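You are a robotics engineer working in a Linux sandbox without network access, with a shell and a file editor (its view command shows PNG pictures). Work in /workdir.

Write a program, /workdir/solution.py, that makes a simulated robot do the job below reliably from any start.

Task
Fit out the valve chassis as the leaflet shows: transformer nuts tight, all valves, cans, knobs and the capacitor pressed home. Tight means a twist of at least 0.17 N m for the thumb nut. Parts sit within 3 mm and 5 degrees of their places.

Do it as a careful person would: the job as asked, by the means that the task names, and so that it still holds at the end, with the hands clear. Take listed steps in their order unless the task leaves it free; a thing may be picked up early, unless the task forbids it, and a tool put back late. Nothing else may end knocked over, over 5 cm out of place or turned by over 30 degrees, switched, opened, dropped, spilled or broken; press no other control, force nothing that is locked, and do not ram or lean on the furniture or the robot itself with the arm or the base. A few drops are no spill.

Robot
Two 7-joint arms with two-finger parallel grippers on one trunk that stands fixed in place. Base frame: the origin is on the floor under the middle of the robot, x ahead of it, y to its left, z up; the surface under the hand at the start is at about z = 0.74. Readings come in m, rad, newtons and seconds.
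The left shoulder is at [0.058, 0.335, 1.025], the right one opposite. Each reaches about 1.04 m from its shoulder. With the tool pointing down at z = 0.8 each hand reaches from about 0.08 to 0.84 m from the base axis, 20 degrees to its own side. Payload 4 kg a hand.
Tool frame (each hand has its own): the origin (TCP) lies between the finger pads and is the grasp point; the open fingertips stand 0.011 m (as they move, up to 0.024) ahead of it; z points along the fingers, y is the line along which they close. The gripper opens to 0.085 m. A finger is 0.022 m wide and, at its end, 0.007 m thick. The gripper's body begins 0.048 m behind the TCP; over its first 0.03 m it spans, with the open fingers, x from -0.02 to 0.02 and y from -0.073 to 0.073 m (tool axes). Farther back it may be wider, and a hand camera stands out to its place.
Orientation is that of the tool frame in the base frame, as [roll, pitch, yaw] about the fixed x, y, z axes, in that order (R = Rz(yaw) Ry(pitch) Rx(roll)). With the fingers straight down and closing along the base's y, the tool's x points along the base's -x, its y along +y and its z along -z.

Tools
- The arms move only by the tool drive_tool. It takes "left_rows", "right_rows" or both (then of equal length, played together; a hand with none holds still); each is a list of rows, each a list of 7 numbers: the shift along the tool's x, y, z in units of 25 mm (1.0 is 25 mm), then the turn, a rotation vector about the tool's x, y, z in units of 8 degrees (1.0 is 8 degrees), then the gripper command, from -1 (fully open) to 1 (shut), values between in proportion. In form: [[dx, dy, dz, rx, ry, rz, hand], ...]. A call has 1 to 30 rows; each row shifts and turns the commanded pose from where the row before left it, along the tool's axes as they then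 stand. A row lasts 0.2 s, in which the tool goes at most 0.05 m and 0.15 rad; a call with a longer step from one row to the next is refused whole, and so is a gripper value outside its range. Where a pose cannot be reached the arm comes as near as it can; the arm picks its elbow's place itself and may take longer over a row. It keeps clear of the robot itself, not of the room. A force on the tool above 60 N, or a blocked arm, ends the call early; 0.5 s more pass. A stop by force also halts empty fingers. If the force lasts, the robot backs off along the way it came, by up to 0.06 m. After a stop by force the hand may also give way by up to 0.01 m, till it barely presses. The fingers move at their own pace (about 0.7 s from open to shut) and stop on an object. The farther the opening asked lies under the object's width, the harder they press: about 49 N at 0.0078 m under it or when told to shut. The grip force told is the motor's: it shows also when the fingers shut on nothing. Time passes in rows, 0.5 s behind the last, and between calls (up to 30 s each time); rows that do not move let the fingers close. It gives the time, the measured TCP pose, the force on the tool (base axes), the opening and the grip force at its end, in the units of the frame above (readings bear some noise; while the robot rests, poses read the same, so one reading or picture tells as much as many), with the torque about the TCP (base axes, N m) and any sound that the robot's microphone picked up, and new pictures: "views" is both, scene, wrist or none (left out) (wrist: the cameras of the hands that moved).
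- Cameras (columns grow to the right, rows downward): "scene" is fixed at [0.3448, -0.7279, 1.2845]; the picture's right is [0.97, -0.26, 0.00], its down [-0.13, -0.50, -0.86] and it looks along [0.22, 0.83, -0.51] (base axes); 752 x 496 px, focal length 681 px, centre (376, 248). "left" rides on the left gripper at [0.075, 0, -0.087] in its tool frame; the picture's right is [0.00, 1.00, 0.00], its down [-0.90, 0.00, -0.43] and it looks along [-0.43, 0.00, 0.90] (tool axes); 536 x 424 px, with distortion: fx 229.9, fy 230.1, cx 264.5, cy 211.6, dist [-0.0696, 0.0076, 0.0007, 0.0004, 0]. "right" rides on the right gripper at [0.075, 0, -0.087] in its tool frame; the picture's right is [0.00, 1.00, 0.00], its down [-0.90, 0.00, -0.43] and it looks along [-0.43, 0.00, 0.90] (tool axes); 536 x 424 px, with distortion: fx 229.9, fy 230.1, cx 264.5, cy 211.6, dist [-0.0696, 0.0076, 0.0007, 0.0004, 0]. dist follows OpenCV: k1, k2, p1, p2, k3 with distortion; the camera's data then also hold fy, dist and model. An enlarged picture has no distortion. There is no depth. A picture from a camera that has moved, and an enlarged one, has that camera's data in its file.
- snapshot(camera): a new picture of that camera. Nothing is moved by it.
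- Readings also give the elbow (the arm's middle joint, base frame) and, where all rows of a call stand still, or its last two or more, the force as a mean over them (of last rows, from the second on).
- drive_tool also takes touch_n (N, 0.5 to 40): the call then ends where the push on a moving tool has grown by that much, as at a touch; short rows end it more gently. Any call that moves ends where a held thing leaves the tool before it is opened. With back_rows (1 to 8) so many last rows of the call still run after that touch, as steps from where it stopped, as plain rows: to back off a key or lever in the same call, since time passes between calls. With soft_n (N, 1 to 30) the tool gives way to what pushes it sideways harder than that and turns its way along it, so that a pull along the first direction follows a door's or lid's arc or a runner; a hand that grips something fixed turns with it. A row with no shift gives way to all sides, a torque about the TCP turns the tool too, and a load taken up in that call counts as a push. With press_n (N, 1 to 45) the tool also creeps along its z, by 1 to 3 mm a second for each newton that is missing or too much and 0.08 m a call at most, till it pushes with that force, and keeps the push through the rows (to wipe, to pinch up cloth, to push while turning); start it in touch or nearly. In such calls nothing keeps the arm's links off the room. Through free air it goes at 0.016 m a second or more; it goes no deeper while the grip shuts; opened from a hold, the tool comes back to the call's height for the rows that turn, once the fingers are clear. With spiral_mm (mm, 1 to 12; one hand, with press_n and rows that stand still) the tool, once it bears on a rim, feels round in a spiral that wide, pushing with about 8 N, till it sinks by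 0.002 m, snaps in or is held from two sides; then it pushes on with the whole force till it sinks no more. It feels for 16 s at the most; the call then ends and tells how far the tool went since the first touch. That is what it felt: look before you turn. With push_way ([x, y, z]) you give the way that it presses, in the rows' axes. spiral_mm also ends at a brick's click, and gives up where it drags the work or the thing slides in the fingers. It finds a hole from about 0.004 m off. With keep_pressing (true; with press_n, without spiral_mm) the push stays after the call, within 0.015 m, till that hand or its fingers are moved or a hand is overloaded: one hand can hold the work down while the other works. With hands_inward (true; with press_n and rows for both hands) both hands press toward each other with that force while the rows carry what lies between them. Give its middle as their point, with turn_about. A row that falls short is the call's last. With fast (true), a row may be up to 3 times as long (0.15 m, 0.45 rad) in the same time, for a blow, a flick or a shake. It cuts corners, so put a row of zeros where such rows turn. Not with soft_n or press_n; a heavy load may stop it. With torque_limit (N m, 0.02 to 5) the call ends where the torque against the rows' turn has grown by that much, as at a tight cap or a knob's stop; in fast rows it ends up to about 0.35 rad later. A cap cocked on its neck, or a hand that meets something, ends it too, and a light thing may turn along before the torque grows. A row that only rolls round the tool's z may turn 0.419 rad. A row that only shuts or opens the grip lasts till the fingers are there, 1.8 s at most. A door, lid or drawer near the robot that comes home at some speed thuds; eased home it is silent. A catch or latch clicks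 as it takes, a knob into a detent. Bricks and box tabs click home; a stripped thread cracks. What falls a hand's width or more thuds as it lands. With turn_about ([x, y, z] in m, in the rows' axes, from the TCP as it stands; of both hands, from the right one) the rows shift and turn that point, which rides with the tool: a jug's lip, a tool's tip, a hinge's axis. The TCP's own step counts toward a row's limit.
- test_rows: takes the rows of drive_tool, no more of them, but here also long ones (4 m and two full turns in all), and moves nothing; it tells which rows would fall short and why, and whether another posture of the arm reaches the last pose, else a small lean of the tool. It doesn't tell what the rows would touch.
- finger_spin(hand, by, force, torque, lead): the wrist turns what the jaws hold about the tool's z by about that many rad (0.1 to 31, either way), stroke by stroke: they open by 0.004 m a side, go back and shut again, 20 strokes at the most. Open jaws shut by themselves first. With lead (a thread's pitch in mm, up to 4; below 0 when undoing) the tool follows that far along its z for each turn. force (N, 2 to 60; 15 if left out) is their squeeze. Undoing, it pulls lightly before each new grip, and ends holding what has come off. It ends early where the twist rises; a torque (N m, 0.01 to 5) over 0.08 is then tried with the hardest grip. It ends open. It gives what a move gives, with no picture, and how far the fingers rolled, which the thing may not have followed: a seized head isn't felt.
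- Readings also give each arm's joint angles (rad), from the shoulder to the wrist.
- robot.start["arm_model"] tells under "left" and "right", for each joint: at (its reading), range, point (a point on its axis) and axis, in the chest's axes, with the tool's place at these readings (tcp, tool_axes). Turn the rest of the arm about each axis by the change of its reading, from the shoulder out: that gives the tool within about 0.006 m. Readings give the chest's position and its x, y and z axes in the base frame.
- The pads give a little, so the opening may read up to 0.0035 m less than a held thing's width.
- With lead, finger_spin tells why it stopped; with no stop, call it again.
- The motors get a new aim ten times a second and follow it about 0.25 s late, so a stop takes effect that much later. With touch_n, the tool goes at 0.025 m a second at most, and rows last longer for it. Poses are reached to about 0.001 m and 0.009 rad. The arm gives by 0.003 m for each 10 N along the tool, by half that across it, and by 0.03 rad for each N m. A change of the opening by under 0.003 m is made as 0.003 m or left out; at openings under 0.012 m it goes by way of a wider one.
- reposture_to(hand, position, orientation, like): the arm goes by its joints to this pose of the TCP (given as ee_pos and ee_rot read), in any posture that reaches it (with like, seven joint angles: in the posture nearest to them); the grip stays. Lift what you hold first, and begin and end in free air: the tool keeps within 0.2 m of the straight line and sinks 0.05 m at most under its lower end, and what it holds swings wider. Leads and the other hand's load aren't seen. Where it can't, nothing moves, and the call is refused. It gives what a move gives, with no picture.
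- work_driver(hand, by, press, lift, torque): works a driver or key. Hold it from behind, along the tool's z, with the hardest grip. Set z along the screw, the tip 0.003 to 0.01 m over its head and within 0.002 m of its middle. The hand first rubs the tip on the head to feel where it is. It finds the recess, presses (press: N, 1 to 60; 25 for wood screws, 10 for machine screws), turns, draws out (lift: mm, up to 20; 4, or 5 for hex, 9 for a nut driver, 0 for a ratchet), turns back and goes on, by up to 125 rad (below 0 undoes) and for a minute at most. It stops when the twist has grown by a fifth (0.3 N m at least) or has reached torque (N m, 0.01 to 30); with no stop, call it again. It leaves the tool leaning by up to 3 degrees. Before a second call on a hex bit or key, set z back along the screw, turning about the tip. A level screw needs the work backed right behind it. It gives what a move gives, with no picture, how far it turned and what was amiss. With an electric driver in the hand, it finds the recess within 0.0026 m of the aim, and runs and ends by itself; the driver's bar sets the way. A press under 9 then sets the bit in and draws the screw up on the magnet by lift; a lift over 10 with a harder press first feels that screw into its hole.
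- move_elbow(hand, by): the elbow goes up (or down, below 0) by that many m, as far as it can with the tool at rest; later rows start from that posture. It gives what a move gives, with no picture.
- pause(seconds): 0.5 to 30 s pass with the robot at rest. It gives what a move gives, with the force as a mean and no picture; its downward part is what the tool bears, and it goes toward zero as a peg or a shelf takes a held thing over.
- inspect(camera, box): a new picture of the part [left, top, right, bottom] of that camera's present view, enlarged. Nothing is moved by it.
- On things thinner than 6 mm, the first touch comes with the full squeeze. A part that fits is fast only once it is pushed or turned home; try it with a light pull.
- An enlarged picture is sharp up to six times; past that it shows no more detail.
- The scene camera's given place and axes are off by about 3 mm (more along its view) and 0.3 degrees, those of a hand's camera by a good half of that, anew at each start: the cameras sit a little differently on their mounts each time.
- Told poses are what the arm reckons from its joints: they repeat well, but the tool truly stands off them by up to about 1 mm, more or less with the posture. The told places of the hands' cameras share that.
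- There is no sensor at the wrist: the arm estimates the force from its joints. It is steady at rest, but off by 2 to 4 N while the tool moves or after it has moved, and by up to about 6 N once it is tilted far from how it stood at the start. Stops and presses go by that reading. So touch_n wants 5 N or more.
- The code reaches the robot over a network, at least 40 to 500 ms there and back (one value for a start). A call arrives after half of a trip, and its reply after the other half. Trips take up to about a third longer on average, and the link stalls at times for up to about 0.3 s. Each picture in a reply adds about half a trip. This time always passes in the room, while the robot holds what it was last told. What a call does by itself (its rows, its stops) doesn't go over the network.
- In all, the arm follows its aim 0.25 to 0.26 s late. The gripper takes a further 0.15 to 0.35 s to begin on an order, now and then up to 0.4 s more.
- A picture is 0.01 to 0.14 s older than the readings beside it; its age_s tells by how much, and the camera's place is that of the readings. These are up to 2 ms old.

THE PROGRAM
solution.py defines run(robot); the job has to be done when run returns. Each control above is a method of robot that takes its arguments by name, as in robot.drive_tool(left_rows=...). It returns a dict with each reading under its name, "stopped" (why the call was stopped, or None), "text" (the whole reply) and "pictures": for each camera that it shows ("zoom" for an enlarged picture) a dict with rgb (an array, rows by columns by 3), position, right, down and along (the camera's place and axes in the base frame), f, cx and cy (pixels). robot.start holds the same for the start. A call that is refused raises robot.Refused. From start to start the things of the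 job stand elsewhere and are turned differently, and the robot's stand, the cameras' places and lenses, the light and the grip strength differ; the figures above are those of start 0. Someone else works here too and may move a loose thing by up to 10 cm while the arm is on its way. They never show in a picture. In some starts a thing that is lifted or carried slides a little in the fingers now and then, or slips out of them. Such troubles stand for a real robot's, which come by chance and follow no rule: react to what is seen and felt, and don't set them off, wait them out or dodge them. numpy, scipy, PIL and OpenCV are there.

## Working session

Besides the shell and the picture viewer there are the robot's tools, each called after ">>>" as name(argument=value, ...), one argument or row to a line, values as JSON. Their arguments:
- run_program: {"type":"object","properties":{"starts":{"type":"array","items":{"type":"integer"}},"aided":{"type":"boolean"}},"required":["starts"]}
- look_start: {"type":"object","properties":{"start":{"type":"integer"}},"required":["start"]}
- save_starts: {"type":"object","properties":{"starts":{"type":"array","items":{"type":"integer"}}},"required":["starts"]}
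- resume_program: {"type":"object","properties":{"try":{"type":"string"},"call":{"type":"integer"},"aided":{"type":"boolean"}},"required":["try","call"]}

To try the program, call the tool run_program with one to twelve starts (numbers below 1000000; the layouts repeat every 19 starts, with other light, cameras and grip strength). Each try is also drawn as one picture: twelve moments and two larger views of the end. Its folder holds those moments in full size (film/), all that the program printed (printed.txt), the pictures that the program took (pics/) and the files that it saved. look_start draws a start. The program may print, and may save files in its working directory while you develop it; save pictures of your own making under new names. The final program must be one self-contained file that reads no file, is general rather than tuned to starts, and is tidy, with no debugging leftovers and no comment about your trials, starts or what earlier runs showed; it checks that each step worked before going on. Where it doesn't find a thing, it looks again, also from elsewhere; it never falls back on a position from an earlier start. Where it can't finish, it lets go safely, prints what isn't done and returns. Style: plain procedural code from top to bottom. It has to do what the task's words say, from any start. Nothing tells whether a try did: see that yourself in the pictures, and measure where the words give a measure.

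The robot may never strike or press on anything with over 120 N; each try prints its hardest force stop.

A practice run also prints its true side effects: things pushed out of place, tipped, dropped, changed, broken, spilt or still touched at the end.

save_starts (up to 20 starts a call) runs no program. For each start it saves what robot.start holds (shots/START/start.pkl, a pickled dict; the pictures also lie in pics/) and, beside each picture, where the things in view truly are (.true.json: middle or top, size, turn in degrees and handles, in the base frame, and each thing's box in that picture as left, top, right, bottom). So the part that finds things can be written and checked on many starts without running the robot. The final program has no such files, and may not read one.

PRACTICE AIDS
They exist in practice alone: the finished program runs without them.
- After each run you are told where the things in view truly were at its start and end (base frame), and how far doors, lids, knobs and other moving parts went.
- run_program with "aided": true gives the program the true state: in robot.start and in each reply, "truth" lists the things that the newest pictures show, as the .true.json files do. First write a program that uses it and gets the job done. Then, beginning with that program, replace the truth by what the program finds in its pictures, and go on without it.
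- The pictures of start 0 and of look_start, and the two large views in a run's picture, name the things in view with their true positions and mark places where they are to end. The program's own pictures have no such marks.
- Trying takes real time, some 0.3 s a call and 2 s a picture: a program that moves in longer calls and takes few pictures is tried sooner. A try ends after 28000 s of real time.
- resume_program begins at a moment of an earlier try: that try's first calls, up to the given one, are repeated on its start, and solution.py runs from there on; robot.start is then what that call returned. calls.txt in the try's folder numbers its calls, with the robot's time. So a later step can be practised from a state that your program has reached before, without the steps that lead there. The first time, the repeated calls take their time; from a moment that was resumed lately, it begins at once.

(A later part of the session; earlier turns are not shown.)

```bash
cd /workdir && cat src/40_find.py
```

```text
# ---------------------------------------------------------------- finding things

def awkwardness(view, places):
    """Low for a camera that looks straight down on a place and has it well inside its picture."""
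    aside, margin = np.linalg.norm((places - view.position)[..., :2], axis=-1), margin_in(view, places)
    return aside + np.maximum(55 - margin, 0) * 0.004 + (margin < 1)


def bench_map(views, height, scale, known=()):
    """All pictures joined into one map at this height, each place taken from the camera nearest above it.

    It also tells how strange a place looks, beside the known things, to any camera near by, and to which."""
    middle, half = np.array([0.63, 0.08, height]), np.array([0.39, 0.74])
    whole = top_view(views[0], middle, half, scale)
    rows, columns = whole.seen.shape
    whole.position, whole.focal, whole.centre = middle + 100 * UP, 100 * scale, np.array([columns // 2, rows // 2])
    whole.places = back_project(whole, np.dstack(np.meshgrid(np.arange(columns), np.arange(rows))), height)
    whole.strange, whole.witness = np.zeros((rows, columns), np.float32), np.zeros((rows, columns), int)
    awkward = np.array([awkwardness(view, whole.places).astype(np.float32) for view in views])
    nearest, least = awkward.argmin(0), awkward.min(0)
    for i, view in enumerate(views):
        top = set_background(top_view(view, middle, half, scale), known)
        whole.image[nearest == i], whole.seen[nearest == i] = top.image[nearest == i], top.seen[nearest == i]
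        stranger = (top.rest > whole.strange) & (awkward[i] < least + 0.05)
        whole.strange[stranger], whole.witness[stranger] = top.rest[stranger], i
    return set_background(whole, [])


def best_of(items):
    return max(items, key=lambda item: item.fit)


def match_all(tops, item, reach):
    matches = [match(top, item, reach) for top in tops]
    found = thing(item.kind, np.mean([each.centre for each in matches], axis=0), item.axes)
    found.fit = np.mean([each.fit for each in matches])
    return found


def refine(tops, item, reach, steps=(8, 4, 2, 1)):
    """Shift and turn a thing, in ever smaller steps of degrees, till it fits these top views best."""
    best = match_all(tops, item, reach)
    for step in np.radians(steps):
        turned = [thing(best.kind, best.centre, yawed(angle) @ best.axes) for angle in (-step, step)]
        best = best_of([best] + [match_all(tops, each, 0.004) for each in turned])
    return best


def find_large(views, kind, top_height, known):
    """Look for the chassis or a rack all over the bench."""
    whole = set_background(bench_map(views, TABLE + top_height, 250), known)
    centre = [0.63, 0.08, TABLE + SHAPES[kind].length / 2]
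    rough = [match(whole, thing(kind, centre, yawed(angle)), 0.8) for angle in np.radians(np.arange(0, 360, 7.2))]
    rough.sort(key=lambda item: item.fit)
    fine = [set_background(bench_map(views, TABLE + top_height, 500), known)]
    return best_of([refine(fine, item, 0.012, (3, 1.5, 0.7, 0.4)) for item in rough[-3:]])


def find_bench(job, views):
    """The outline of the mat, which ends on the left at a wall, and the leaflet, which is known by its foot."""
    whole = bench_map(views, TABLE, 500, [job.chassis])
    red, blue, brightness = np.moveaxis(cv2.blur(whole.image, (3, 3)), -1, 0)
    green = whole.seen & (np.hypot(red, blue) < 0.6)
    mat = cv2.morphologyEx(green.astype(np.uint8), cv2.MORPH_OPEN, np.ones((9, 9))) > 0
    job.outline = cv2.convexHull(whole.places[mat][:, :2].astype(np.float32))
    job.wall = whole.places[mat.sum(1) > 0.4 * mat.sum(1).max(), 0, 1].max()
    white = whole.seen & (np.hypot(red - 1.7, blue - 0.3) < 0.6) & (brightness > -0.15)
    paper = (white & (whole.strange > 1.5) & (whole.places[..., 0] > 0.7)).astype(np.uint8)
    paper = cv2.morphologyEx(cv2.morphologyEx(paper, cv2.MORPH_OPEN, np.ones((9, 2))), cv2.MORPH_CLOSE, np.ones((5, 5)))
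    front = whole.places[np.arange(len(paper)), paper.argmax(1)][paper.any(1)]
    job.furniture, most = [], 50
    for angle in np.radians(np.arange(-20, 20.1, 0.5)) if len(front) else ():
        depth, along, _ = (front @ yawed(angle)).T
        in_line = np.abs(depth - depth[:, None]) < 0.004
        together = in_line & (np.abs(along - along[:, None] - LEAFLET_WIDTH / 2) < LEAFLET_WIDTH / 2 + 0.002)
        foot = front[together[together.sum(1).argmax()]]
        if len(foot) > most:
            job.furniture, most = [thing("leaflet", (foot[0] + foot[-1]) / 2, yawed(angle))], len(foot)


def on_bench(job, point):
    """Whether a point lies on the open mat, short of the clutter at its back."""
    leaflet = [solid for item in job.furniture if item.kind == "leaflet" for solid in solids_of(item)]
    inside = cv2.pointPolygonTest(job.outline, point[:2].tolist(), True)
    return point[0] < FAR_EDGE - 0.035 and inside > 0.004 and clearance(point[None], leaflet) > 0


def sight_landmarks(job, view, hiding, reach):
    """The chassis's landmarks that a picture shows, each with its pixel."""
    scale = min(2000, 1.2 * view.focal / (view.position[2] - TABLE - PLATE / 1000))
    top = top_view(view, spot_on(job.chassis, 0, 0, PLATE), 0.2, scale)
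    weights = np.float32([0.3, 0.3, 1.0])
    image, expected = weights * top.image, weights * render(top, [job.chassis, *fitted_parts(job), *hiding])[..., :3]
    half, span = int(0.018 * scale), int(reach * scale)
    sightings = []
    for mark in [mark for mark in LANDMARKS if all(place[:2] != mark[:2] for _, place in job.fitted)]:
        point = spot_on(job.chassis, *mark)
        pixel = project(top, point)
        u, v = np.round(pixel).astype(int)
        window = np.s_[v - half - span:v + half + span + 1, u - half - span:u + half + span + 1]
        patch = np.s_[v - half:v + half + 1, u - half:u + half + 1]
        if margin_in(top, point) > half + span + 1 and top.seen[patch][2:-2, 2:-2].all():
            scores = cv2.matchTemplate(image[window], expected[patch], cv2.TM_CCOEFF_NORMED)
            x, y, fraction = peak(scores)
            if scores[y, x] > 0.72 and scores[y, x] == scores.max():
                sightings.append((mark, project(view, back_project(top, pixel + (x, y) + fraction - span, point[2]))))
    return sightings


def fit_chassis(job, views, reach, hiding=(), calibrate=False):
    """Place the chassis by its landmarks, and tell how many of them agree.

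    With `calibrate` it measures how the cameras sit, allowing for the two arms' reckonings to differ by a shift."""
    seen = [(view, sight_landmarks(job, view, hiding, reach)) for view in views]
    seen = [(view, *map(np.array, zip(*sightings))) for view, sightings in seen if sightings]
    if sum(len(marks) for _, marks, _ in seen) < 2:
        return 0
    centre, axes, told = job.chassis.centre, job.chassis.axes, np.vstack([marks for _, marks, _ in seen])
    doubt = np.where(np.abs(told[:, 0]) == PLATE_SIZE[0] / 2, 0.001, 0.0005)

    def misses(guess):
        job.chassis.centre, job.chassis.axes = centre + [guess[0], guess[1], 0], yawed(guess[2]) @ axes
        if calibrate:
            job.mount = dict(zip(HANDS, guess[5:].reshape(2, 6)))
        found = [back_project(remount(view, job.mount[view.hand]), pixels, TABLE + marks[:, 2:] / 1000)[:, :2]
                 + calibrate * SIDE[view.hand] * guess[3:5] for view, marks, pixels in seen]
        return ((np.vstack(found) - spot_on(job.chassis, *told.T)[:, :2]) / doubt[:, None]).ravel()

    spread = np.r_[0.002, 0.002, 0.005, 0.001, 0.001, ([0.002] * 3 + [0.003] * 3) * 2 * calibrate]
    start = np.r_[np.zeros(5), np.concatenate([job.mount[hand] for hand in HANDS])][:len(spread)]
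    answer = least_squares(lambda guess: np.r_[misses(guess), guess / spread], start, x_scale=spread, loss="soft_l1").x
    agreeing = (np.hypot(*misses(answer).reshape(-1, 2).T) < 3).sum()
    for view in views:
        remount(view, job.mount[view.hand])
    return agreeing


def locate_chassis(job, views):
    """Find the chassis in these pictures, where it was or anywhere else."""
    if not job.chassis or fit_chassis(job, views, 0.008) < 10:
        earlier, job.chassis = job.chassis, find_large(views, "chassis", PLATE / 1000, [])
        if fit_chassis(job, views, 0.008) < 6:
            job.chassis = earlier
            raise Trouble("the chassis is not to be seen")


def fitted_parts(job):
    return [thing(kind, spot_on(job.chassis, *place), job.chassis.axes) for kind, place in job.fitted]


def fixtures(job):
    return [job.chassis, *job.furniture, *fitted_parts(job)] if job.chassis else []


def floor_at(job, point):
    """The height of what a part rests on here: the bench, a rack, the chassis's plate or the transformer on it."""
    boxes = [solids_of(item)[0] for item in fixtures(job) if item.kind in SIZES]
    return max([TABLE] + [centre[2] + half[2] for centre, axes, half in boxes
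                          if (np.abs((point - centre) @ axes) < half)[:2].all()])


def on_chassis(job, part):
    return floor_at(job, part.centre) > TABLE + 0.03


def is_lying(part):
    return abs(part.axes[2, 2]) < 0.5


def has_heading(part):
    return is_lying(part) or part.kind == "transformer"


def capsized(part):
    return part.kind in FLAT_PARTS and part.axes[2, 2] < 0.5


def flipped(part):
    return thing(part.kind, part.centre, part.axes @ HALF_TURN)


def swap_ends(can):
    """Take a can's other end for its base. Its body stays where it is, so its pins go to that end."""
    can.centre, can.axes = can.centre + can.axes[:, 2] * 0.0065 * (SHAPES[can.kind].pins > 0), can.axes @ HALF_TURN


def resting_turns(kind):
    """The turns in which a part can rest. Of a lying can's two ends either may be its base."""
    model, on_side = SHAPES[kind], turn([0, np.pi / 2, 0])
    on_end = [np.eye(3)] + [HALF_TURN] * (not model.dome)
    yaws = [yawed(angle) for angle in np.radians(np.arange(0, 360, 18))]
    if kind == "transformer":
        return ([yaw @ axes for axes in on_end for yaw in yaws[:10]]
                + [yaw @ axes for axes in (on_side, on_side @ yawed(np.pi / 2)) for yaw in yaws])
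    return on_end + [yaw @ on_side for yaw in yaws[:20 if model.dome or kind == "nut" else 10]]


def resting_poses(job, kind, view, place):
    """The ways in which a part seen toward this place may be resting: on the bench, a rack or the chassis."""
    pixel, poses = project(view, place), []
    for floor, pins_at in ((0.0, 0.0), (0.015, 0.0085), (0.045, 0.051), (0.082, 0.082)):
        if not floor or abs(floor_at(job, back_project(view, pixel, TABLE + floor + 0.012)) - TABLE - floor) < 0.001:
            for axes in resting_turns(kind):
                base = pins_at if SHAPES[kind].pins and axes[2, 2] > 0.5 else floor
                poses.append(thing(kind, back_project(view, pixel, TABLE + base + half_height(kind, axes)), axes))
    return poses


def overlap(a, b):
    """Whether two parts would take up the same room."""
    core = a.centre + np.linspace(-0.33, 0.33, 7)[:, None] * SHAPES[a.kind].length * a.axes[:, 2]
    return clearance(core, solids_of(b)) < 0.5 * SHAPES[a.kind].radius


def views_of(views, part, known, most, scale, half=0.09):
    """Top views round a part, from the cameras nearest above it that see it past the known things."""
    neighbours = [item for item in known if item.kind in PARTS and np.linalg.norm(item.centre - part.centre) < 0.12]
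    solids, ray = [solid for item in neighbours for solid in solids_of(item)], np.linspace(0.02, 0.1, 9)[:, None]
    near = sorted(views, key=lambda view: awkwardness(view, part.centre))[:most + 1]
    near = near[:1] + [view for view in near[1:] if margin_in(view, part.centre) >= 50]
    clear = [view for view in near if clearance(part.centre + ray * unit(view.position - part.centre), solids) > 0]
    return [set_background(top_view(view, part.centre, half, scale), known) for view in (clear or near)[:most]]


def brightness_at(view, points):
    pixels = project(view, points).astype(np.float32)
    return cv2.remap(view.image[..., 2], pixels[..., 0], pixels[..., 1], cv2.INTER_LINEAR)


def base_shows(view, can):
    """Whether the end of a lying can that is taken for its base shows thin bright pins, or a dark opening."""
    model, axis = SHAPES[can.kind], can.axes[:, 2]
    across = can.centre - axis * model.length / 2 + np.linspace(-0.012, 0.012, 61)[:, None] * np.cross(UP, axis)
    if not model.pins:
        return brightness_at(view, across[16:-16] + np.linspace(-0.005, 0.005, 7)[:, None, None] * UP).mean() < -1.85
    profile = brightness_at(view, across + np.linspace(0.0015, 0.006, 10)[:, None, None] * axis).mean(0, keepdims=True)
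    return cv2.morphologyEx(profile, cv2.MORPH_TOPHAT, np.ones((1, 7)))[0, 7:-7].max() > 0.2


def top_shows(view, can):
    """Whether a can on end has its top up: the capacitor's isn't blue, and the others have a ring round a dark spot."""
    face = top_view(view, can.centre + UP * SHAPES[can.kind].length / 2, 0.0165, 2000).image
    if can.kind == "capacitor":
        return np.median(face[23:-23, 23:-23, 1]) < 1.45
    shade = cv2.blur(face @ np.float32([0.3, 0, 1]), (5, 5))
    ring = np.abs(np.hypot(*np.indices((23, 23)) - 11) - 11) < 0.6
    return (cv2.erode(shade, np.uint8(ring)) - shade)[13:-13, 13:-13].max() > 0.3


def collar_shows(view, nut):
    """Whether more than a narrow hole breaks the even face of a nut that stands on end."""
    face = top_view(view, nut.centre + 0.008 * UP, 0.0095, 4000).image
    face = face[np.hypot(*np.indices(face.shape[:2]) - len(face) // 2) <= len(face) // 2]
    return (np.linalg.norm((face - np.median(face, axis=0)) * [0.2, 0.2, 1], axis=1) > 0.3).mean() > 0.15


def wafer_brightness(view, valve):
    """How bright a lying valve is all across, just above its pins, where the pale wafer should be."""
    model, axis, angles = SHAPES[valve.kind], valve.axes[:, 2], np.linspace(-0.7, 0.7, 15)
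    facing = tool_axes(view.position - valve.centre, axis).T[:2]
    arc = model.radius * np.column_stack([np.cos(angles), np.sin(angles)]) @ facing
    arcs = valve.centre + (np.linspace(0.005, 0.012, 15)[:, None, None] - model.length / 2) * axis + arc
    return min(np.convolve(np.percentile(brightness_at(view, arcs), 25, axis=1), np.ones(5) / 5, "valid").max(), 0.3)


def right_way_round(views, known, part):
    """A lying valve, or a can or nut on end that is seen from above, with its base where the pictures show it."""
    view = min(views, key=lambda view: awkwardness(view, part.centre))
    if part.kind in (*CANS, "nut") and not is_lying(part) and unit(view.position - part.centre)[2] > 0.65:
        upright = top_shows(view, part) if part.kind in CANS else not collar_shows(view, part)
        return thing(part.kind, part.centre, np.eye(3) if upright else HALF_TURN)
    if not is_lying(part) or not SHAPES[part.kind].dome:
        return part
    top, = views_of([view], part, known, 1, 1400)
    ways = [match(top, way, 0.008) for way in (part, flipped(part))]
    return max(ways, key=lambda way: way.fit + 0.3 * wafer_brightness(view, way))


def right_way_up(view, known, part):
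    """A part resting in the way that fits the picture best; in a tie, as it was thought to.

    Which end of a long part or of a standing nut is its base is not decided here."""
    foot, pixel = part.centre[2] - half_height(part.kind, part.axes), project(view, part.centre)
    coarse, fine = (views_of([view], part, known, 1, scale, 0.14) for scale in (600, 2000))
    ways = [thing(part.kind, back_project(view, pixel, foot + half_height(part.kind, axes)), axes)
            for axes in resting_turns(part.kind)]
    ways = [best_of([match_all(coarse, way, 0.012) for way in group])
            for _, group in groupby(ways, lambda way: np.round(way.axes[2]).tolist())]
    ways += [flipped(way) for way in ways if is_lying(way)]
    ways = [refine(fine, way, 0.005, (6, 3, 1.5) if has_heading(way) else ()) for way in ways]
    best = max(ways, key=lambda way: way.fit + 0.01 * (way.axes[:, 2] @ part.axes[:, 2] > 0.7))
    if part.kind not in FLAT_PARTS:
        return best if is_lying(best) != is_lying(part) and best.fit > max(part.fit + 0.08, 0.7) else part
    return part if part.kind == "nut" and not is_lying(best) and not is_lying(part) else best


def merit(part):
    """A match's fit beside what is usual for its kind, less a doubt where it rests in an unlikely way."""
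    doubt = 0.05 * capsized(part) if part.kind in FLAT_PARTS else 0.15 * (not is_lying(part))
    return part.fit / USUAL_FIT.get(part.kind, 0.85) - doubt


def rests_soundly(job, part):
    """Whether a part's lowest point is at the height of what lies under it."""
    foot = part.centre[2] - half_height(part.kind, part.axes)
    return on_bench(job, part.centre) and abs(foot - floor_at(job, part.centre)) < 0.01


def candidates_at(job, views, view, place, kinds, known):
    """The likeliest parts, of these kinds, to be what a picture shows at a place."""
    top = set_background(top_view(view, place, 0.11, 330), known)
    rough = []
    for kind in kinds:
        matches = [match(top, pose, SHAPES[kind].length / 3 + 0.01) for pose in resting_poses(job, kind, view, place)]
        matches = sorted((part for part in matches if part.fit > 0.1), key=merit, reverse=True)
        for lying in (True, False):
            rough += islice((part for part in matches if is_lying(part) == lying and rests_soundly(job, part)), 1)
    return [refine(views_of(views, part, known, 2, 700), part, 0.006, (6, 3)) for part in sorted(rough, key=merit)[-4:]]


def likeliest_set(candidates, credits, wanted):
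    """The candidates of the highest credit in all that neither overlap nor outnumber their kind."""
    if not candidates:
        return []
    clashes = [np.isin(range(len(candidates)), (i, j)) for (i, a), (j, b) in combinations(enumerate(candidates), 2)
               if np.linalg.norm(a.centre - b.centre) < 0.07 and (overlap(a, b) or overlap(b, a))]
    kinds = [[part.kind == kind for part in candidates] for kind in wanted]
    limits = np.array(kinds + clashes, float), 0, [*wanted.values()] + [1] * len(clashes)
    chosen = milp(-np.array(credits), integrality=1, bounds=(0, 1), constraints=limits).x
    return [part for part, taken in zip(candidates, chosen) if taken > 0.5]


def times_missed(job, part):
    """How often a part of this kind was looked for here in vain."""
    return sum(ghost.kind == part.kind and overlap(part, ghost) for ghost in job.ghosts)


def credit_of(job, part):
    """How far a matched part is to be believed."""
    caps_a_valve = part.kind == "screening can" and part.axes[2, 2] > 0.5
    if any(overlap(part, other) and not (caps_a_valve and other.kind == "small valve") for other in fitted_parts(job)):
        return -1.0
    by_clutter = part.centre[0] > FAR_EDGE - 0.05
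    return merit(part) - 0.15 * times_missed(job, part) - 0.1 * on_chassis(job, part) - 0.25 * by_clutter


def strange_spots(job, views, known, least):
    """The spots on the bench that the known things leave unexplained, each with the picture that shows it."""
    whole = bench_map(views, TABLE + 0.012, 500, known)
    blobs = cv2.GaussianBlur(cv2.erode(np.minimum(whole.strange, 5), np.ones((3, 3))), (0, 0), 3)
    seeds = (blobs == cv2.dilate(blobs, np.ones((13, 13)))) & (blobs > least)
    return [(views[i], place) for i, place in zip(whole.witness[seeds], whole.places[seeds]) if on_bench(job, place)]


def find_parts(job, views):
    """The loose parts: ever fainter spots are tried against each kind of which too few are found beyond doubt."""
    def others(part):
        return fixtures(job) + [other for other in found if other is not part]

    wanted = {kind: SHAPES[kind].count - sum(fitted == kind for fitted, _ in job.fitted) for kind in PARTS}
    found, tried = [], [refine(views_of(views, part, fixtures(job), 2, 700), part, 0.004, (3,)) for part in job.loose]
    for faintest, least in ((0.7, 0.55), (0.4, 0.4), (0.1, 0.25)):
        sure = [part for part in found if credit_of(job, part) > 0.72]
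        missing = [kind for kind in PARTS if sum(part.kind == kind for part in sure) < wanted[kind]]
        if not missing:
            break
        for view, place in strange_spots(job, views, fixtures(job) + sure, faintest):
            tried += candidates_at(job, views, view, place, missing, fixtures(job) + sure)
        for _ in range(2):
            likely = [part for part in tried if credit_of(job, part) > least]
            found = likeliest_set(likely, [credit_of(job, part) - 0.9 * least for part in likely], wanted)
            for part in found:
                part.fit = min(part.fit, match_all(views_of(views, part, others(part), 2, 700), part, 0.004).fit + 0.15)
    for i, part in enumerate(found):
        tops = views_of(views, part, others(part), 2, 1200)
        found[i] = refine(tops, right_way_round(views, others(part), part), 0.004, (3, 1.5))
    return found
```

```bash
cd /workdir && ./build.sh src/90_run.py exp/dev.py && cp -r src tmp/src_ctx13 && timeout 550 bash tmp/mockrun.sh 3 2>&1 | tail -4
```

```text
3 done 18 t 1060 cpu 148
!!! TROUBLE the screening can is held the wrong way up
!!! TROUBLE the screening can is held the wrong way up
END real 158
```

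>>> run_program(
  starts=[344,345,346,347,348,349,350,351,352,353,354,355],
  aided=true,
)

```text
start 344: the program ran to its end; ended at 1309 s after 481 calls; force stops 0; side effects: none; picture: runs/038_start344/film.png
truly, at the start (base frame, m): valve chassis middle [0.59, 0.1, 0.785], turned -90.0 degrees; mains transformer middle [0.681, 0.383, 0.758], turned -94.0 degrees; small valve middle [0.414, -0.037, 0.749], turned 122.0 degrees; small valve middle [0.717, 0.057, 0.749], turned 85.0 degrees; small valve middle [0.721, -0.113, 0.749], turned 119.0 degrees; tall valve middle [0.719, -0.041, 0.751], turned 75.0 degrees; tall valve middle [0.64, -0.393, 0.751], turned -79.0 degrees; tall valve middle [0.746, -0.206, 0.751], turned 93.0 degrees; large valve middle [0.404, 0.023, 0.755], turned 138.0 degrees; copper coil can middle [0.656, 0.458, 0.753], turned -173.0 degrees; copper coil can middle [0.458, 0.171, 0.753], turned 87.0 degrees; smoothing capacitor middle [0.734, 0.177, 0.755], turned 32.0 degrees; screening can middle [0.4, -0.341, 0.753], turned -150.0 degrees; screening can middle [0.825, -0.268, 0.753], turned 0.0 degrees; screening can middle [0.81, -0.137, 0.753], turned -41.0 degrees; control knob middle [0.547, 0.592, 0.749], turned -58.0 degrees
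truly, at the end (base frame, m): valve chassis middle [0.59, 0.1, 0.785], turned -90.0 degrees; mains transformer middle [0.616, 0.208, 0.804], turned -90.0 degrees; small valve middle [0.588, 0.14, 0.813], turned -82.0 degrees; small valve middle [0.587, 0.06, 0.815], turned -96.0 degrees; tall valve middle [0.641, -0.019, 0.824], turned -101.0 degrees; tall valve middle [0.641, 0.08, 0.824], turned -113.0 degrees; tall valve middle [0.641, 0.031, 0.824], turned -113.0 degrees; large valve middle [0.64, 0.139, 0.832], turned -83.0 degrees; copper coil can middle [0.588, 0.02, 0.816], turned 151.0 degrees; copper coil can middle [0.588, 0.1, 0.816], turned -164.0 degrees; smoothing capacitor middle [0.536, 0.208, 0.82], turned 136.0 degrees; screening can middle [0.588, 0.06, 0.816], turned -123.0 degrees; screening can middle [0.588, 0.14, 0.816], turned -104.0 degrees; screening can middle [0.588, -0.02, 0.816], turned -108.0 degrees; control knob middle [0.533, 0.08, 0.799], turned -98.0 degrees; control knob middle [0.533, 0.0, 0.799], turned -52.0 degrees

start 345: the program ran to its end; ended at 1360 s after 429 calls; force stops 0; side effects: none; picture: runs/038_start345/film.png
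truly, at the start (base frame, m): valve chassis middle [0.647, -0.003, 0.785], turned -106.0 degrees; mains transformer middle [0.694, 0.471, 0.758], turned 85.0 degrees; small valve middle [0.789, -0.361, 0.749], turned 99.0 degrees; small valve middle [0.482, 0.009, 0.749], turned -173.0 degrees; small valve middle [0.72, -0.434, 0.749], turned 142.0 degrees; tall valve middle [0.506, -0.183, 0.751], turned -16.0 degrees; tall valve middle [0.75, -0.474, 0.751], turned -149.0 degrees; tall valve middle [0.75, -0.326, 0.751], turned -118.0 degrees; large valve middle [0.814, -0.461, 0.755], turned -124.0 degrees; copper coil can middle [0.715, 0.395, 0.753], turned 64.0 degrees; copper coil can middle [0.392, 0.246, 0.753], turned 61.0 degrees; smoothing capacitor middle [0.609, 0.183, 0.756], turned -66.0 degrees; screening can middle [0.447, -0.332, 0.753], turned -64.0 degrees; screening can middle [0.75, -0.225, 0.753], turned 78.0 degrees; screening can middle [0.527, -0.504, 0.753], turned -41.0 degrees; control knob middle [0.478, 0.264, 0.749], turned 0.0 degrees
truly, at the end (base frame, m): valve chassis middle [0.647, -0.003, 0.785], turned -105.0 degrees; mains transformer middle [0.701, 0.094, 0.804], turned 75.0 degrees; small valve middle [0.613, -0.118, 0.813], turned 127.0 degrees; small valve middle [0.634, -0.041, 0.813], turned 142.0 degrees; small valve middle [0.656, 0.036, 0.813], turned -144.0 degrees; tall valve middle [0.691, -0.037, 0.824], turned 156.0 degrees; tall valve middle [0.664, -0.133, 0.824], turned -129.0 degrees; tall valve middle [0.678, -0.084, 0.824], turned -143.0 degrees; large valve middle [0.707, 0.02, 0.832], turned -98.0 degrees; copper coil can middle [0.624, -0.08, 0.816], turned 136.0 degrees; copper coil can middle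 [0.645, -0.002, 0.816], turned -165.0 degrees; smoothing capacitor middle [0.623, 0.116, 0.82], turned 32.0 degrees; screening can middle [0.634, -0.041, 0.816], turned -121.0 degrees; screening can middle [0.613, -0.118, 0.816], turned -136.0 degrees; screening can middle [0.656, 0.036, 0.816], turned -120.0 degrees; control knob middle [0.587, -0.007, 0.799], turned -50.0 degrees

start 346: the program ran to its end; ended at 1251 s after 430 calls; force stops 0; side effects: none; picture: runs/038_start346/film.png
truly, at the start (base frame, m): valve chassis middle [0.432, 0.127, 0.785], turned -144.0 degrees; mains transformer middle [0.748, 0.517, 0.758], turned -109.0 degrees; small valve middle [0.727, 0.031, 0.749], turned 84.0 degrees; small valve middle [0.506, -0.24, 0.749], turned 171.0 degrees; small valve middle [0.756, -0.163, 0.749], turned 78.0 degrees; tall valve middle [0.68, -0.164, 0.751], turned -163.0 degrees; tall valve middle [0.699, -0.292, 0.751], turned 64.0 degrees; tall valve middle [0.765, -0.248, 0.751], turned 64.0 degrees; large valve middle [0.457, -0.141, 0.755], turned -2.0 degrees; copper coil can middle [0.733, 0.267, 0.753], turned 149.0 degrees; copper coil can middle [0.724, 0.358, 0.753], turned -118.0 degrees; smoothing capacitor middle [0.72, 0.149, 0.755], turned 12.0 degrees; screening can middle [0.669, -0.405, 0.753], turned 119.0 degrees; screening can middle [0.65, -0.007, 0.753], turned -135.0 degrees; screening can middle [0.753, -0.037, 0.753], turned 78.0 degrees; control knob middle [0.636, 0.538, 0.749], turned -100.0 degrees
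truly, at the end (base frame, m): valve chassis middle [0.432, 0.127, 0.785], turned -144.0 degrees; mains transformer middle [0.535, 0.17, 0.804], turned 36.0 degrees; small valve middle [0.463, 0.152, 0.813], turned -165.0 degrees; small valve middle [0.399, 0.105, 0.813], turned -90.0 degrees; tall valve middle [0.366, 0.014, 0.824], turned -76.0 degrees; tall valve middle [0.447, 0.073, 0.824], turned -76.0 degrees; tall valve middle [0.407, 0.044, 0.824], turned -64.0 degrees; large valve middle [0.493, 0.107, 0.832], turned 164.0 degrees; copper coil can middle [0.367, 0.081, 0.816], turned 96.0 degrees; copper coil can middle [0.431, 0.128, 0.816], turned 157.0 degrees; smoothing capacitor middle [0.488, 0.234, 0.82], turned 155.0 degrees; screening can middle [0.463, 0.152, 0.816], turned -114.0 degrees; screening can middle [0.399, 0.105, 0.816], turned -129.0 degrees; screening can middle [0.334, 0.058, 0.816], turned 159.0 degrees; control knob middle [0.318, 0.114, 0.799], turned -103.0 degrees; control knob middle [0.382, 0.161, 0.799], turned 48.0 degrees

start 347: the program ran to its end; ended at 1374 s after 486 calls; force stops 0; side effects: none; picture: runs/038_start347/film.png
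truly, at the start (base frame, m): valve chassis middle [0.499, 0.186, 0.785], turned 80.0 degrees; mains transformer middle [0.722, 0.63, 0.758], turned -38.0 degrees; small valve middle [0.57, -0.307, 0.749], turned 157.0 degrees; small valve middle [0.67, 0.072, 0.749], turned 130.0 degrees; small valve middle [0.652, 0.012, 0.749], turned 66.0 degrees; tall valve middle [0.492, -0.013, 0.751], turned -88.0 degrees; tall valve middle [0.726, 0.161, 0.751], turned 36.0 degrees; tall valve middle [0.831, -0.216, 0.751], turned 46.0 degrees; large valve middle [0.83, -0.292, 0.755], turned -40.0 degrees; copper coil can middle [0.645, 0.129, 0.753], turned 31.0 degrees; copper coil can middle [0.68, 0.461, 0.753], turned -177.0 degrees; smoothing capacitor middle [0.665, 0.539, 0.755], turned -23.0 degrees; screening can middle [0.353, -0.038, 0.753], turned -18.0 degrees; screening can middle [0.655, -0.369, 0.753], turned 81.0 degrees; screening can middle [0.767, -0.038, 0.753], turned 63.0 degrees; control knob middle [0.651, 0.222, 0.749], turned -141.0 degrees
truly, at the end (base frame, m): valve chassis middle [0.499, 0.186, 0.785], turned 79.0 degrees; mains transformer middle [0.453, 0.084, 0.804], turned 80.0 degrees; small valve middle [0.493, 0.146, 0.813], turned 132.0 degrees; small valve middle [0.508, 0.225, 0.813], turned -78.0 degrees; tall valve middle [0.451, 0.215, 0.824], turned -123.0 degrees; tall valve middle [0.469, 0.313, 0.824], turned 176.0 degrees; tall valve middle [0.46, 0.265, 0.824], turned -78.0 degrees; large valve middle [0.441, 0.158, 0.832], turned -170.0 degrees; copper coil can middle [0.501, 0.186, 0.816], turned 154.0 degrees; copper coil can middle [0.515, 0.264, 0.816], turned 13.0 degrees; smoothing capacitor middle [0.532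, 0.07, 0.82], turned 125.0 degrees; screening can middle [0.508, 0.225, 0.816], turned -101.0 degrees; screening can middle [0.493, 0.146, 0.816], turned -116.0 degrees; screening can middle [0.523, 0.304, 0.816], turned -110.0 degrees; control knob middle [0.558, 0.195, 0.799], turned 160.0 degrees; control knob middle [0.573, 0.274, 0.799], turned 72.0 degrees
Setback: the jaws did not close on a small valve.
Setback: the coil can slipped out of the fingers.

start 348: the program ran to its end; ended at 1229 s after 412 calls; force stops 0; side effects: none; picture: runs/038_start348/film.png
truly, at the start (base frame, m): valve chassis middle [0.519, 0.024, 0.785], turned -3.0 degrees; mains transformer middle [0.846, 0.338, 0.758], turned 90.0 degrees; small valve middle [0.659, -0.169, 0.749], turned 101.0 degrees; small valve middle [0.477, -0.116, 0.749], turned -175.0 degrees; small valve middle [0.495, -0.217, 0.749], turned -42.0 degrees; tall valve middle [0.593, -0.461, 0.751], turned 32.0 degrees; tall valve middle [0.699, -0.427, 0.751], turned -139.0 degrees; tall valve middle [0.495, -0.27, 0.751], turned 145.0 degrees; large valve middle [0.769, -0.176, 0.755], turned 27.0 degrees; copper coil can middle [0.514, 0.315, 0.753], turned 88.0 degrees; copper coil can middle [0.485, 0.185, 0.753], turned 57.0 degrees; smoothing capacitor middle [0.371, 0.236, 0.755], turned -135.0 degrees; screening can middle [0.831, -0.334, 0.753], turned -48.0 degrees; screening can middle [0.717, -0.306, 0.753], turned 161.0 degrees; screening can middle [0.738, -0.08, 0.753], turned 157.0 degrees; control knob middle [0.769, 0.009, 0.749], turned -29.0 degrees
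truly, at the end (base frame, m): valve chassis middle [0.518, 0.023, 0.785], turned -3.0 degrees; mains transformer middle [0.413, 0.055, 0.804], turned -3.0 degrees; small valve middle [0.478, 0.024, 0.813], turned -132.0 degrees; small valve middle [0.558, 0.019, 0.813], turned 169.0 degrees; small valve middle [0.638, 0.016, 0.813], turned -116.0 degrees; tall valve middle [0.541, 0.074, 0.824], turned -101.0 degrees; tall valve middle [0.591, 0.072, 0.824], turned -101.0 degrees; tall valve middle [0.641, 0.069, 0.824], turned -74.0 degrees; large valve middle [0.483, 0.077, 0.832], turned -89.0 degrees; copper coil can middle [0.598, 0.017, 0.816], turned 54.0 degrees; copper coil can middle [0.518, 0.021, 0.816], turned 116.0 degrees; smoothing capacitor middle [0.408, -0.025, 0.82], turned -134.0 degrees; screening can middle [0.638, 0.015, 0.816], turned -127.0 degrees; screening can middle [0.478, 0.024, 0.816], turned -153.0 degrees; screening can middle [0.558, 0.019, 0.816], turned -168.0 degrees; control knob middle [0.615, -0.039, 0.799], turned -92.0 degrees

start 349: the program ran to its end; ended at 1254 s after 437 calls; force stops 0; side effects: none; picture: runs/038_start349/film.png
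truly, at the start (base frame, m): valve chassis middle [0.514, 0.19, 0.785], turned -3.0 degrees; mains transformer middle [0.745, 0.612, 0.758], turned -2.0 degrees; small valve middle [0.555, 0.061, 0.749], turned 50.0 degrees; small valve middle [0.486, -0.133, 0.749], turned 118.0 degrees; small valve middle [0.699, -0.213, 0.749], turned -18.0 degrees; tall valve middle [0.739, -0.041, 0.751], turned 79.0 degrees; tall valve middle [0.551, -0.32, 0.751], turned -23.0 degrees; tall valve middle [0.501, -0.066, 0.751], turned 60.0 degrees; large valve middle [0.853, -0.223, 0.755], turned -138.0 degrees; copper coil can middle [0.483, 0.349, 0.753], turned -15.0 degrees; copper coil can middle [0.707, 0.238, 0.753], turned -106.0 degrees; smoothing capacitor middle [0.673, 0.524, 0.755], turned -35.0 degrees; screening can middle [0.616, 0.039, 0.753], turned 71.0 degrees; screening can middle [0.825, -0.126, 0.753], turned 41.0 degrees; screening can middle [0.618, -0.346, 0.753], turned -49.0 degrees; control knob middle [0.737, 0.35, 0.749], turned -79.0 degrees
truly, at the end (base frame, m): valve chassis middle [0.514, 0.19, 0.785], turned -3.0 degrees; mains transformer middle [0.407, 0.221, 0.804], turned -3.0 degrees; small valve middle [0.474, 0.19, 0.813], turned -131.0 degrees; small valve middle [0.554, 0.186, 0.813], turned -85.0 degrees; small valve middle [0.634, 0.182, 0.813], turned -115.0 degrees; tall valve middle [0.636, 0.236, 0.824], turned -59.0 degrees; tall valve middle [0.536, 0.241, 0.824], turned -86.0 degrees; tall valve middle [0.586, 0.239, 0.824], turned -85.0 degrees; large valve middle [0.479, 0.244, 0.832], turned -97.0 degrees; copper coil can middle [0.514, 0.188, 0.816], turned 112.0 degrees; copper coil can middle [0.594,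 0.184, 0.816], turned -153.0 degrees; smoothing capacitor middle [0.403, 0.141, 0.82], turned 147.0 degrees; screening can middle [0.554, 0.186, 0.816], turned -153.0 degrees; screening can middle [0.634, 0.182, 0.816], turned -138.0 degrees; screening can middle [0.474, 0.19, 0.816], turned -153.0 degrees; control knob middle [0.611, 0.128, 0.799], turned -71.0 degrees

start 350: the program ran to its end; ended at 1186 s after 436 calls; force stops 0; side effects: none; picture: runs/038_start350/film.png
truly, at the start (base frame, m): valve chassis middle [0.59, 0.0, 0.785], turned -90.0 degrees; mains transformer middle [0.708, 0.21, 0.758], turned -154.0 degrees; small valve middle [0.725, -0.153, 0.749], turned -34.0 degrees; small valve middle [0.751, -0.298, 0.749], turned -12.0 degrees; small valve middle [0.711, -0.328, 0.749], turned -38.0 degrees; tall valve middle [0.747, -0.429, 0.751], turned 155.0 degrees; tall valve middle [0.762, -0.04, 0.751], turned 8.0 degrees; tall valve middle [0.8, -0.269, 0.751], turned 161.0 degrees; large valve middle [0.373, -0.309, 0.755], turned -26.0 degrees; copper coil can middle [0.521, 0.204, 0.753], turned -29.0 degrees; copper coil can middle [0.517, 0.45, 0.753], turned 175.0 degrees; smoothing capacitor middle [0.716, 0.32, 0.755], turned -10.0 degrees; screening can middle [0.737, 0.051, 0.753], turned 93.0 degrees; screening can middle [0.747, -0.1, 0.753], turned -77.0 degrees; screening can middle [0.751, -0.353, 0.753], turned 10.0 degrees; control knob middle [0.752, 0.381, 0.749], turned -47.0 degrees
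truly, at the end (base frame, m): valve chassis middle [0.59, 0.0, 0.785], turned -90.0 degrees; mains transformer middle [0.615, 0.108, 0.804], turned -90.0 degrees; small valve middle [0.588, 0.04, 0.813], turned -98.0 degrees; small valve middle [0.588, -0.04, 0.813], turned -98.0 degrees; small valve middle [0.588, -0.12, 0.813], turned 127.0 degrees; tall valve middle [0.642, -0.02, 0.824], turned -113.0 degrees; tall valve middle [0.642, -0.07, 0.824], turned 113.0 degrees; tall valve middle [0.641, -0.119, 0.824], turned -139.0 degrees; large valve middle [0.641, 0.038, 0.832], turned -109.0 degrees; copper coil can middle [0.588, -0.08, 0.816], turned 155.0 degrees; copper coil can middle [0.588, 0.0, 0.816], turned -150.0 degrees; smoothing capacitor middle [0.536, 0.108, 0.82], turned 135.0 degrees; screening can middle [0.588, -0.12, 0.816], turned 105.0 degrees; screening can middle [0.588, -0.04, 0.816], turned -106.0 degrees; screening can middle [0.588, 0.04, 0.816], turned -120.0 degrees; control knob middle [0.533, -0.1, 0.799], turned -32.0 degrees

start 351: the program ran to its end; ended at 1229 s after 444 calls; force stops 0; side effects: none; picture: runs/038_start351/film.png
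truly, at the start (base frame, m): valve chassis middle [0.558, 0.105, 0.785], turned -99.0 degrees; mains transformer middle [0.759, 0.478, 0.758], turned -23.0 degrees; small valve middle [0.719, -0.045, 0.749], turned 99.0 degrees; small valve middle [0.77, -0.335, 0.749], turned 61.0 degrees; small valve middle [0.499, -0.239, 0.749], turned -87.0 degrees; tall valve middle [0.838, -0.3, 0.751], turned 7.0 degrees; tall valve middle [0.733, 0.067, 0.751], turned -18.0 degrees; tall valve middle [0.753, -0.142, 0.751], turned -79.0 degrees; large valve middle [0.494, -0.295, 0.755], turned 88.0 degrees; copper coil can middle [0.728, 0.231, 0.753], turned 75.0 degrees; copper coil can middle [0.491, 0.442, 0.753], turned 16.0 degrees; smoothing capacitor middle [0.668, 0.369, 0.755], turned -65.0 degrees; screening can middle [0.689, -0.105, 0.753], turned 64.0 degrees; screening can middle [0.786, -0.198, 0.753], turned 167.0 degrees; screening can middle [0.785, -0.275, 0.753], turned -10.0 degrees; control knob middle [0.585, 0.558, 0.749], turned 104.0 degrees
truly, at the end (base frame, m): valve chassis middle [0.558, 0.105, 0.785], turned -99.0 degrees; mains transformer middle [0.6, 0.207, 0.804], turned 81.0 degrees; small valve middle [0.538, -0.013, 0.813], turned -95.0 degrees; small valve middle [0.55, 0.066, 0.813], turned -78.0 degrees; small valve middle [0.562, 0.145, 0.813], turned -91.0 degrees; tall valve middle [0.591, -0.021, 0.824], turned -109.0 degrees; tall valve middle [0.598, 0.028, 0.824], turned 161.0 degrees; tall valve middle [0.606, 0.078, 0.824], turned -121.0 degrees; large valve middle [0.615, 0.135, 0.832], turned -136.0 degrees; copper coil can middle [0.556, 0.105, 0.816], turned 156.0 degrees; copper coil can middle [0.544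, 0.026, 0.816], turned 142.0 degrees; smoothing capacitor middle [0.52, 0.219, 0.82], turned 7.0 degrees; screening can middle [0.538, -0.013, 0.816], turned -129.0 degrees; screening can middle [0.562, 0.145, 0.816], turned -114.0 degrees; screening can middle [0.55, 0.066, 0.816], turned -105.0 degrees; control knob middle [0.499, 0.094, 0.799], turned 91.0 degrees
Setback: the jaws did not close on a capacitor.

start 352: the program ran to its end; ended at 1280 s after 424 calls; force stops 0; side effects: none; picture: runs/038_start352/film.png
truly, at the start (base frame, m): valve chassis middle [0.467, 0.119, 0.785], turned 49.0 degrees; mains transformer middle [0.67, 0.511, 0.758], turned 90.0 degrees; small valve middle [0.706, -0.346, 0.749], turned 91.0 degrees; small valve middle [0.709, -0.003, 0.749], turned 63.0 degrees; small valve middle [0.758, -0.303, 0.749], turned 65.0 degrees; tall valve middle [0.748, -0.185, 0.751], turned -133.0 degrees; tall valve middle [0.487, -0.267, 0.751], turned -146.0 degrees; tall valve middle [0.633, -0.373, 0.751], turned -163.0 degrees; large valve middle [0.842, -0.218, 0.755], turned 134.0 degrees; copper coil can middle [0.862, 0.419, 0.753], turned -27.0 degrees; copper coil can middle [0.689, 0.306, 0.753], turned 123.0 degrees; smoothing capacitor middle [0.478, 0.542, 0.755], turned 42.0 degrees; screening can middle [0.731, 0.153, 0.753], turned -75.0 degrees; screening can middle [0.471, -0.102, 0.753], turned 93.0 degrees; screening can middle [0.704, -0.249, 0.769], turned -97.0 degrees; control knob middle [0.716, 0.413, 0.749], turned -75.0 degrees
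truly, at the end (base frame, m): valve chassis middle [0.467, 0.12, 0.785], turned 49.0 degrees; mains transformer middle [0.377, 0.055, 0.804], turned 49.0 degrees; small valve middle [0.442, 0.088, 0.813], turned -93.0 degrees; small valve middle [0.547, 0.209, 0.813], turned -64.0 degrees; small valve middle [0.494, 0.149, 0.813], turned -93.0 degrees; tall valve middle [0.473, 0.206, 0.824], turned -64.0 degrees; tall valve middle [0.506, 0.244, 0.824], turned -63.0 degrees; tall valve middle [0.441, 0.169, 0.824], turned -65.0 degrees; large valve middle [0.403, 0.125, 0.832], turned -93.0 degrees; copper coil can middle [0.521, 0.179, 0.816], turned 76.0 degrees; copper coil can middle [0.468, 0.118, 0.816], turned 169.0 degrees; smoothing capacitor middle [0.437, 0.003, 0.82], turned 139.0 degrees; screening can middle [0.547, 0.209, 0.816], turned 169.0 degrees; screening can middle [0.494, 0.149, 0.816], turned -116.0 degrees; screening can middle [0.442, 0.088, 0.816], turned 7.0 degrees; control knob middle [0.523, 0.097, 0.799], turned -90.0 degrees

start 353: the program ran to its end; ended at 1147 s after 407 calls; force stops 0; side effects: none; picture: runs/038_start353/film.png
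truly, at the start (base frame, m): valve chassis middle [0.528, 0.115, 0.785], turned -65.0 degrees; mains transformer middle [0.756, 0.463, 0.758], turned 178.0 degrees; small valve middle [0.688, -0.177, 0.749], turned 79.0 degrees; small valve middle [0.753, -0.198, 0.749], turned -91.0 degrees; small valve middle [0.482, -0.288, 0.749], turned 132.0 degrees; tall valve middle [0.744, -0.28, 0.751], turned 74.0 degrees; tall valve middle [0.738, -0.114, 0.751], turned 176.0 degrees; tall valve middle [0.729, -0.327, 0.751], turned 133.0 degrees; large valve middle [0.506, -0.384, 0.755], turned 120.0 degrees; copper coil can middle [0.795, 0.365, 0.753], turned -121.0 degrees; copper coil can middle [0.674, 0.521, 0.753], turned 72.0 degrees; smoothing capacitor middle [0.516, 0.571, 0.755], turned 88.0 degrees; screening can middle [0.828, -0.164, 0.753], turned -132.0 degrees; screening can middle [0.73, 0.029, 0.753], turned 168.0 degrees; screening can middle [0.741, -0.38, 0.753], turned 135.0 degrees; control knob middle [0.715, 0.143, 0.749], turned -50.0 degrees
truly, at the end (base frame, m): valve chassis middle [0.528, 0.115, 0.785], turned -65.0 degrees; mains transformer middle [0.504, 0.223, 0.804], turned -65.0 degrees; small valve middle [0.509, 0.15, 0.813], turned -87.0 degrees; small valve middle [0.543, 0.078, 0.813], turned -72.0 degrees; small valve middle [0.578, 0.005, 0.813], turned -87.0 degrees; tall valve middle [0.584, 0.119, 0.824], turned -132.0 degrees; tall valve middle [0.626, 0.029, 0.824], turned -114.0 degrees; tall valve middle [0.605, 0.074, 0.824], turned -87.0 degrees; large valve middle [0.559, 0.171, 0.832], turned -87.0 degrees; copper coil can middle [0.561, 0.041, 0.816], turned -173.0 degrees; copper coil can middle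 [0.526, 0.114, 0.816], turned -169.0 degrees; smoothing capacitor middle [0.433, 0.189, 0.82], turned 148.0 degrees; screening can middle [0.543, 0.078, 0.816], turned -95.0 degrees; screening can middle [0.578, 0.005, 0.816], turned 131.0 degrees; screening can middle [0.509, 0.15, 0.816], turned -109.0 degrees; control knob middle [0.52, 0.0, 0.799], turned -45.0 degrees

start 354: the program ran to its end; ended at 1161 s after 415 calls; force stops 0; side effects: none; picture: runs/038_start354/film.png
truly, at the start (base frame, m): valve chassis middle [0.572, 0.131, 0.785], turned -177.0 degrees; mains transformer middle [0.788, 0.356, 0.758], turned 110.0 degrees; small valve middle [0.736, -0.289, 0.749], turned 76.0 degrees; small valve middle [0.554, -0.338, 0.749], turned 111.0 degrees; small valve middle [0.639, -0.394, 0.749], turned 68.0 degrees; tall valve middle [0.748, -0.158, 0.751], turned 88.0 degrees; tall valve middle [0.524, -0.056, 0.751], turned -135.0 degrees; tall valve middle [0.757, -0.231, 0.751], turned -101.0 degrees; large valve middle [0.735, -0.071, 0.755], turned 133.0 degrees; copper coil can middle [0.852, 0.515, 0.753], turned 22.0 degrees; copper coil can middle [0.883, 0.42, 0.753], turned 122.0 degrees; smoothing capacitor middle [0.469, 0.473, 0.755], turned -167.0 degrees; screening can middle [0.492, -0.156, 0.753], turned 68.0 degrees; screening can middle [0.797, -0.412, 0.753], turned 60.0 degrees; screening can middle [0.84, -0.277, 0.753], turned -81.0 degrees; control knob middle [0.696, 0.461, 0.749], turned 106.0 degrees
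truly, at the end (base frame, m): valve chassis middle [0.572, 0.131, 0.785], turned -177.0 degrees; mains transformer middle [0.682, 0.111, 0.804], turned 3.0 degrees; small valve middle [0.612, 0.135, 0.813], turned -126.0 degrees; small valve middle [0.532, 0.131, 0.813], turned -95.0 degrees; small valve middle [0.452, 0.127, 0.813], turned -97.0 degrees; tall valve middle [0.455, 0.073, 0.824], turned -83.0 degrees; tall valve middle [0.555, 0.078, 0.824], turned -96.0 degrees; tall valve middle [0.505, 0.075, 0.824], turned -95.0 degrees; large valve middle [0.612, 0.081, 0.832], turned -105.0 degrees; copper coil can middle [0.572, 0.133, 0.816], turned 157.0 degrees; copper coil can middle [0.492, 0.129, 0.816], turned 57.0 degrees; smoothing capacitor middle [0.676, 0.19, 0.82], turned 122.0 degrees; screening can middle [0.612, 0.135, 0.816], turned -147.0 degrees; screening can middle [0.532, 0.131, 0.816], turned -173.0 degrees; screening can middle [0.452, 0.127, 0.816], turned -123.0 degrees; control knob middle [0.549, 0.187, 0.799], turned 38.0 degrees

start 355: the program ran to its end; ended at 1439 s after 471 calls; force stops 0; side effects: none; picture: runs/038_start355/film.png
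truly, at the start (base frame, m): valve chassis middle [0.59, 0.0, 0.785], turned -90.0 degrees; mains transformer middle [0.702, 0.471, 0.758], turned 108.0 degrees; small valve middle [0.746, -0.099, 0.749], turned -145.0 degrees; small valve middle [0.791, -0.381, 0.749], turned 85.0 degrees; small valve middle [0.478, -0.273, 0.749], turned 108.0 degrees; tall valve middle [0.718, 0.091, 0.751], turned 120.0 degrees; tall valve middle [0.685, -0.44, 0.751], turned -149.0 degrees; tall valve middle [0.479, -0.187, 0.751], turned -125.0 degrees; large valve middle [0.391, -0.234, 0.755], turned 167.0 degrees; copper coil can middle [0.684, 0.254, 0.753], turned 39.0 degrees; copper coil can middle [0.499, 0.415, 0.753], turned 89.0 degrees; smoothing capacitor middle [0.372, 0.369, 0.755], turned 60.0 degrees; screening can middle [0.724, -0.201, 0.753], turned -35.0 degrees; screening can middle [0.717, -0.386, 0.753], turned -8.0 degrees; screening can middle [0.869, -0.382, 0.753], turned 9.0 degrees; control knob middle [0.405, 0.255, 0.749], turned 97.0 degrees
truly, at the end (base frame, m): valve chassis middle [0.59, 0.0, 0.785], turned -90.0 degrees; mains transformer middle [0.615, 0.108, 0.804], turned 90.0 degrees; small valve middle [0.588, -0.12, 0.813], turned 128.0 degrees; small valve middle [0.588, 0.04, 0.813], turned -98.0 degrees; tall valve middle [0.642, -0.07, 0.824], turned 146.0 degrees; tall valve middle [0.642, -0.119, 0.824], turned -112.0 degrees; tall valve middle [0.642, -0.02, 0.824], turned 158.0 degrees; large valve middle [0.641, 0.039, 0.832], turned -97.0 degrees; copper coil can middle [0.588, 0.0, 0.816], turned 165.0 degrees; copper coil can middle [0.588, -0.08, 0.816], turned 150.0 degrees; smoothing capacitor middle [0.536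, 0.108, 0.82], turned 135.0 degrees; screening can middle [0.588, -0.04, 0.816], turned -89.0 degrees; screening can middle [0.588, 0.04, 0.816], turned -119.0 degrees; screening can middle [0.588, -0.12, 0.816], turned 105.0 degrees; control knob middle [0.533, -0.02, 0.799], turned 60.0 degrees; control knob middle [0.533, -0.1, 0.799], turned 14.0 degrees
Setback: the screening can is no longer where it was.
```

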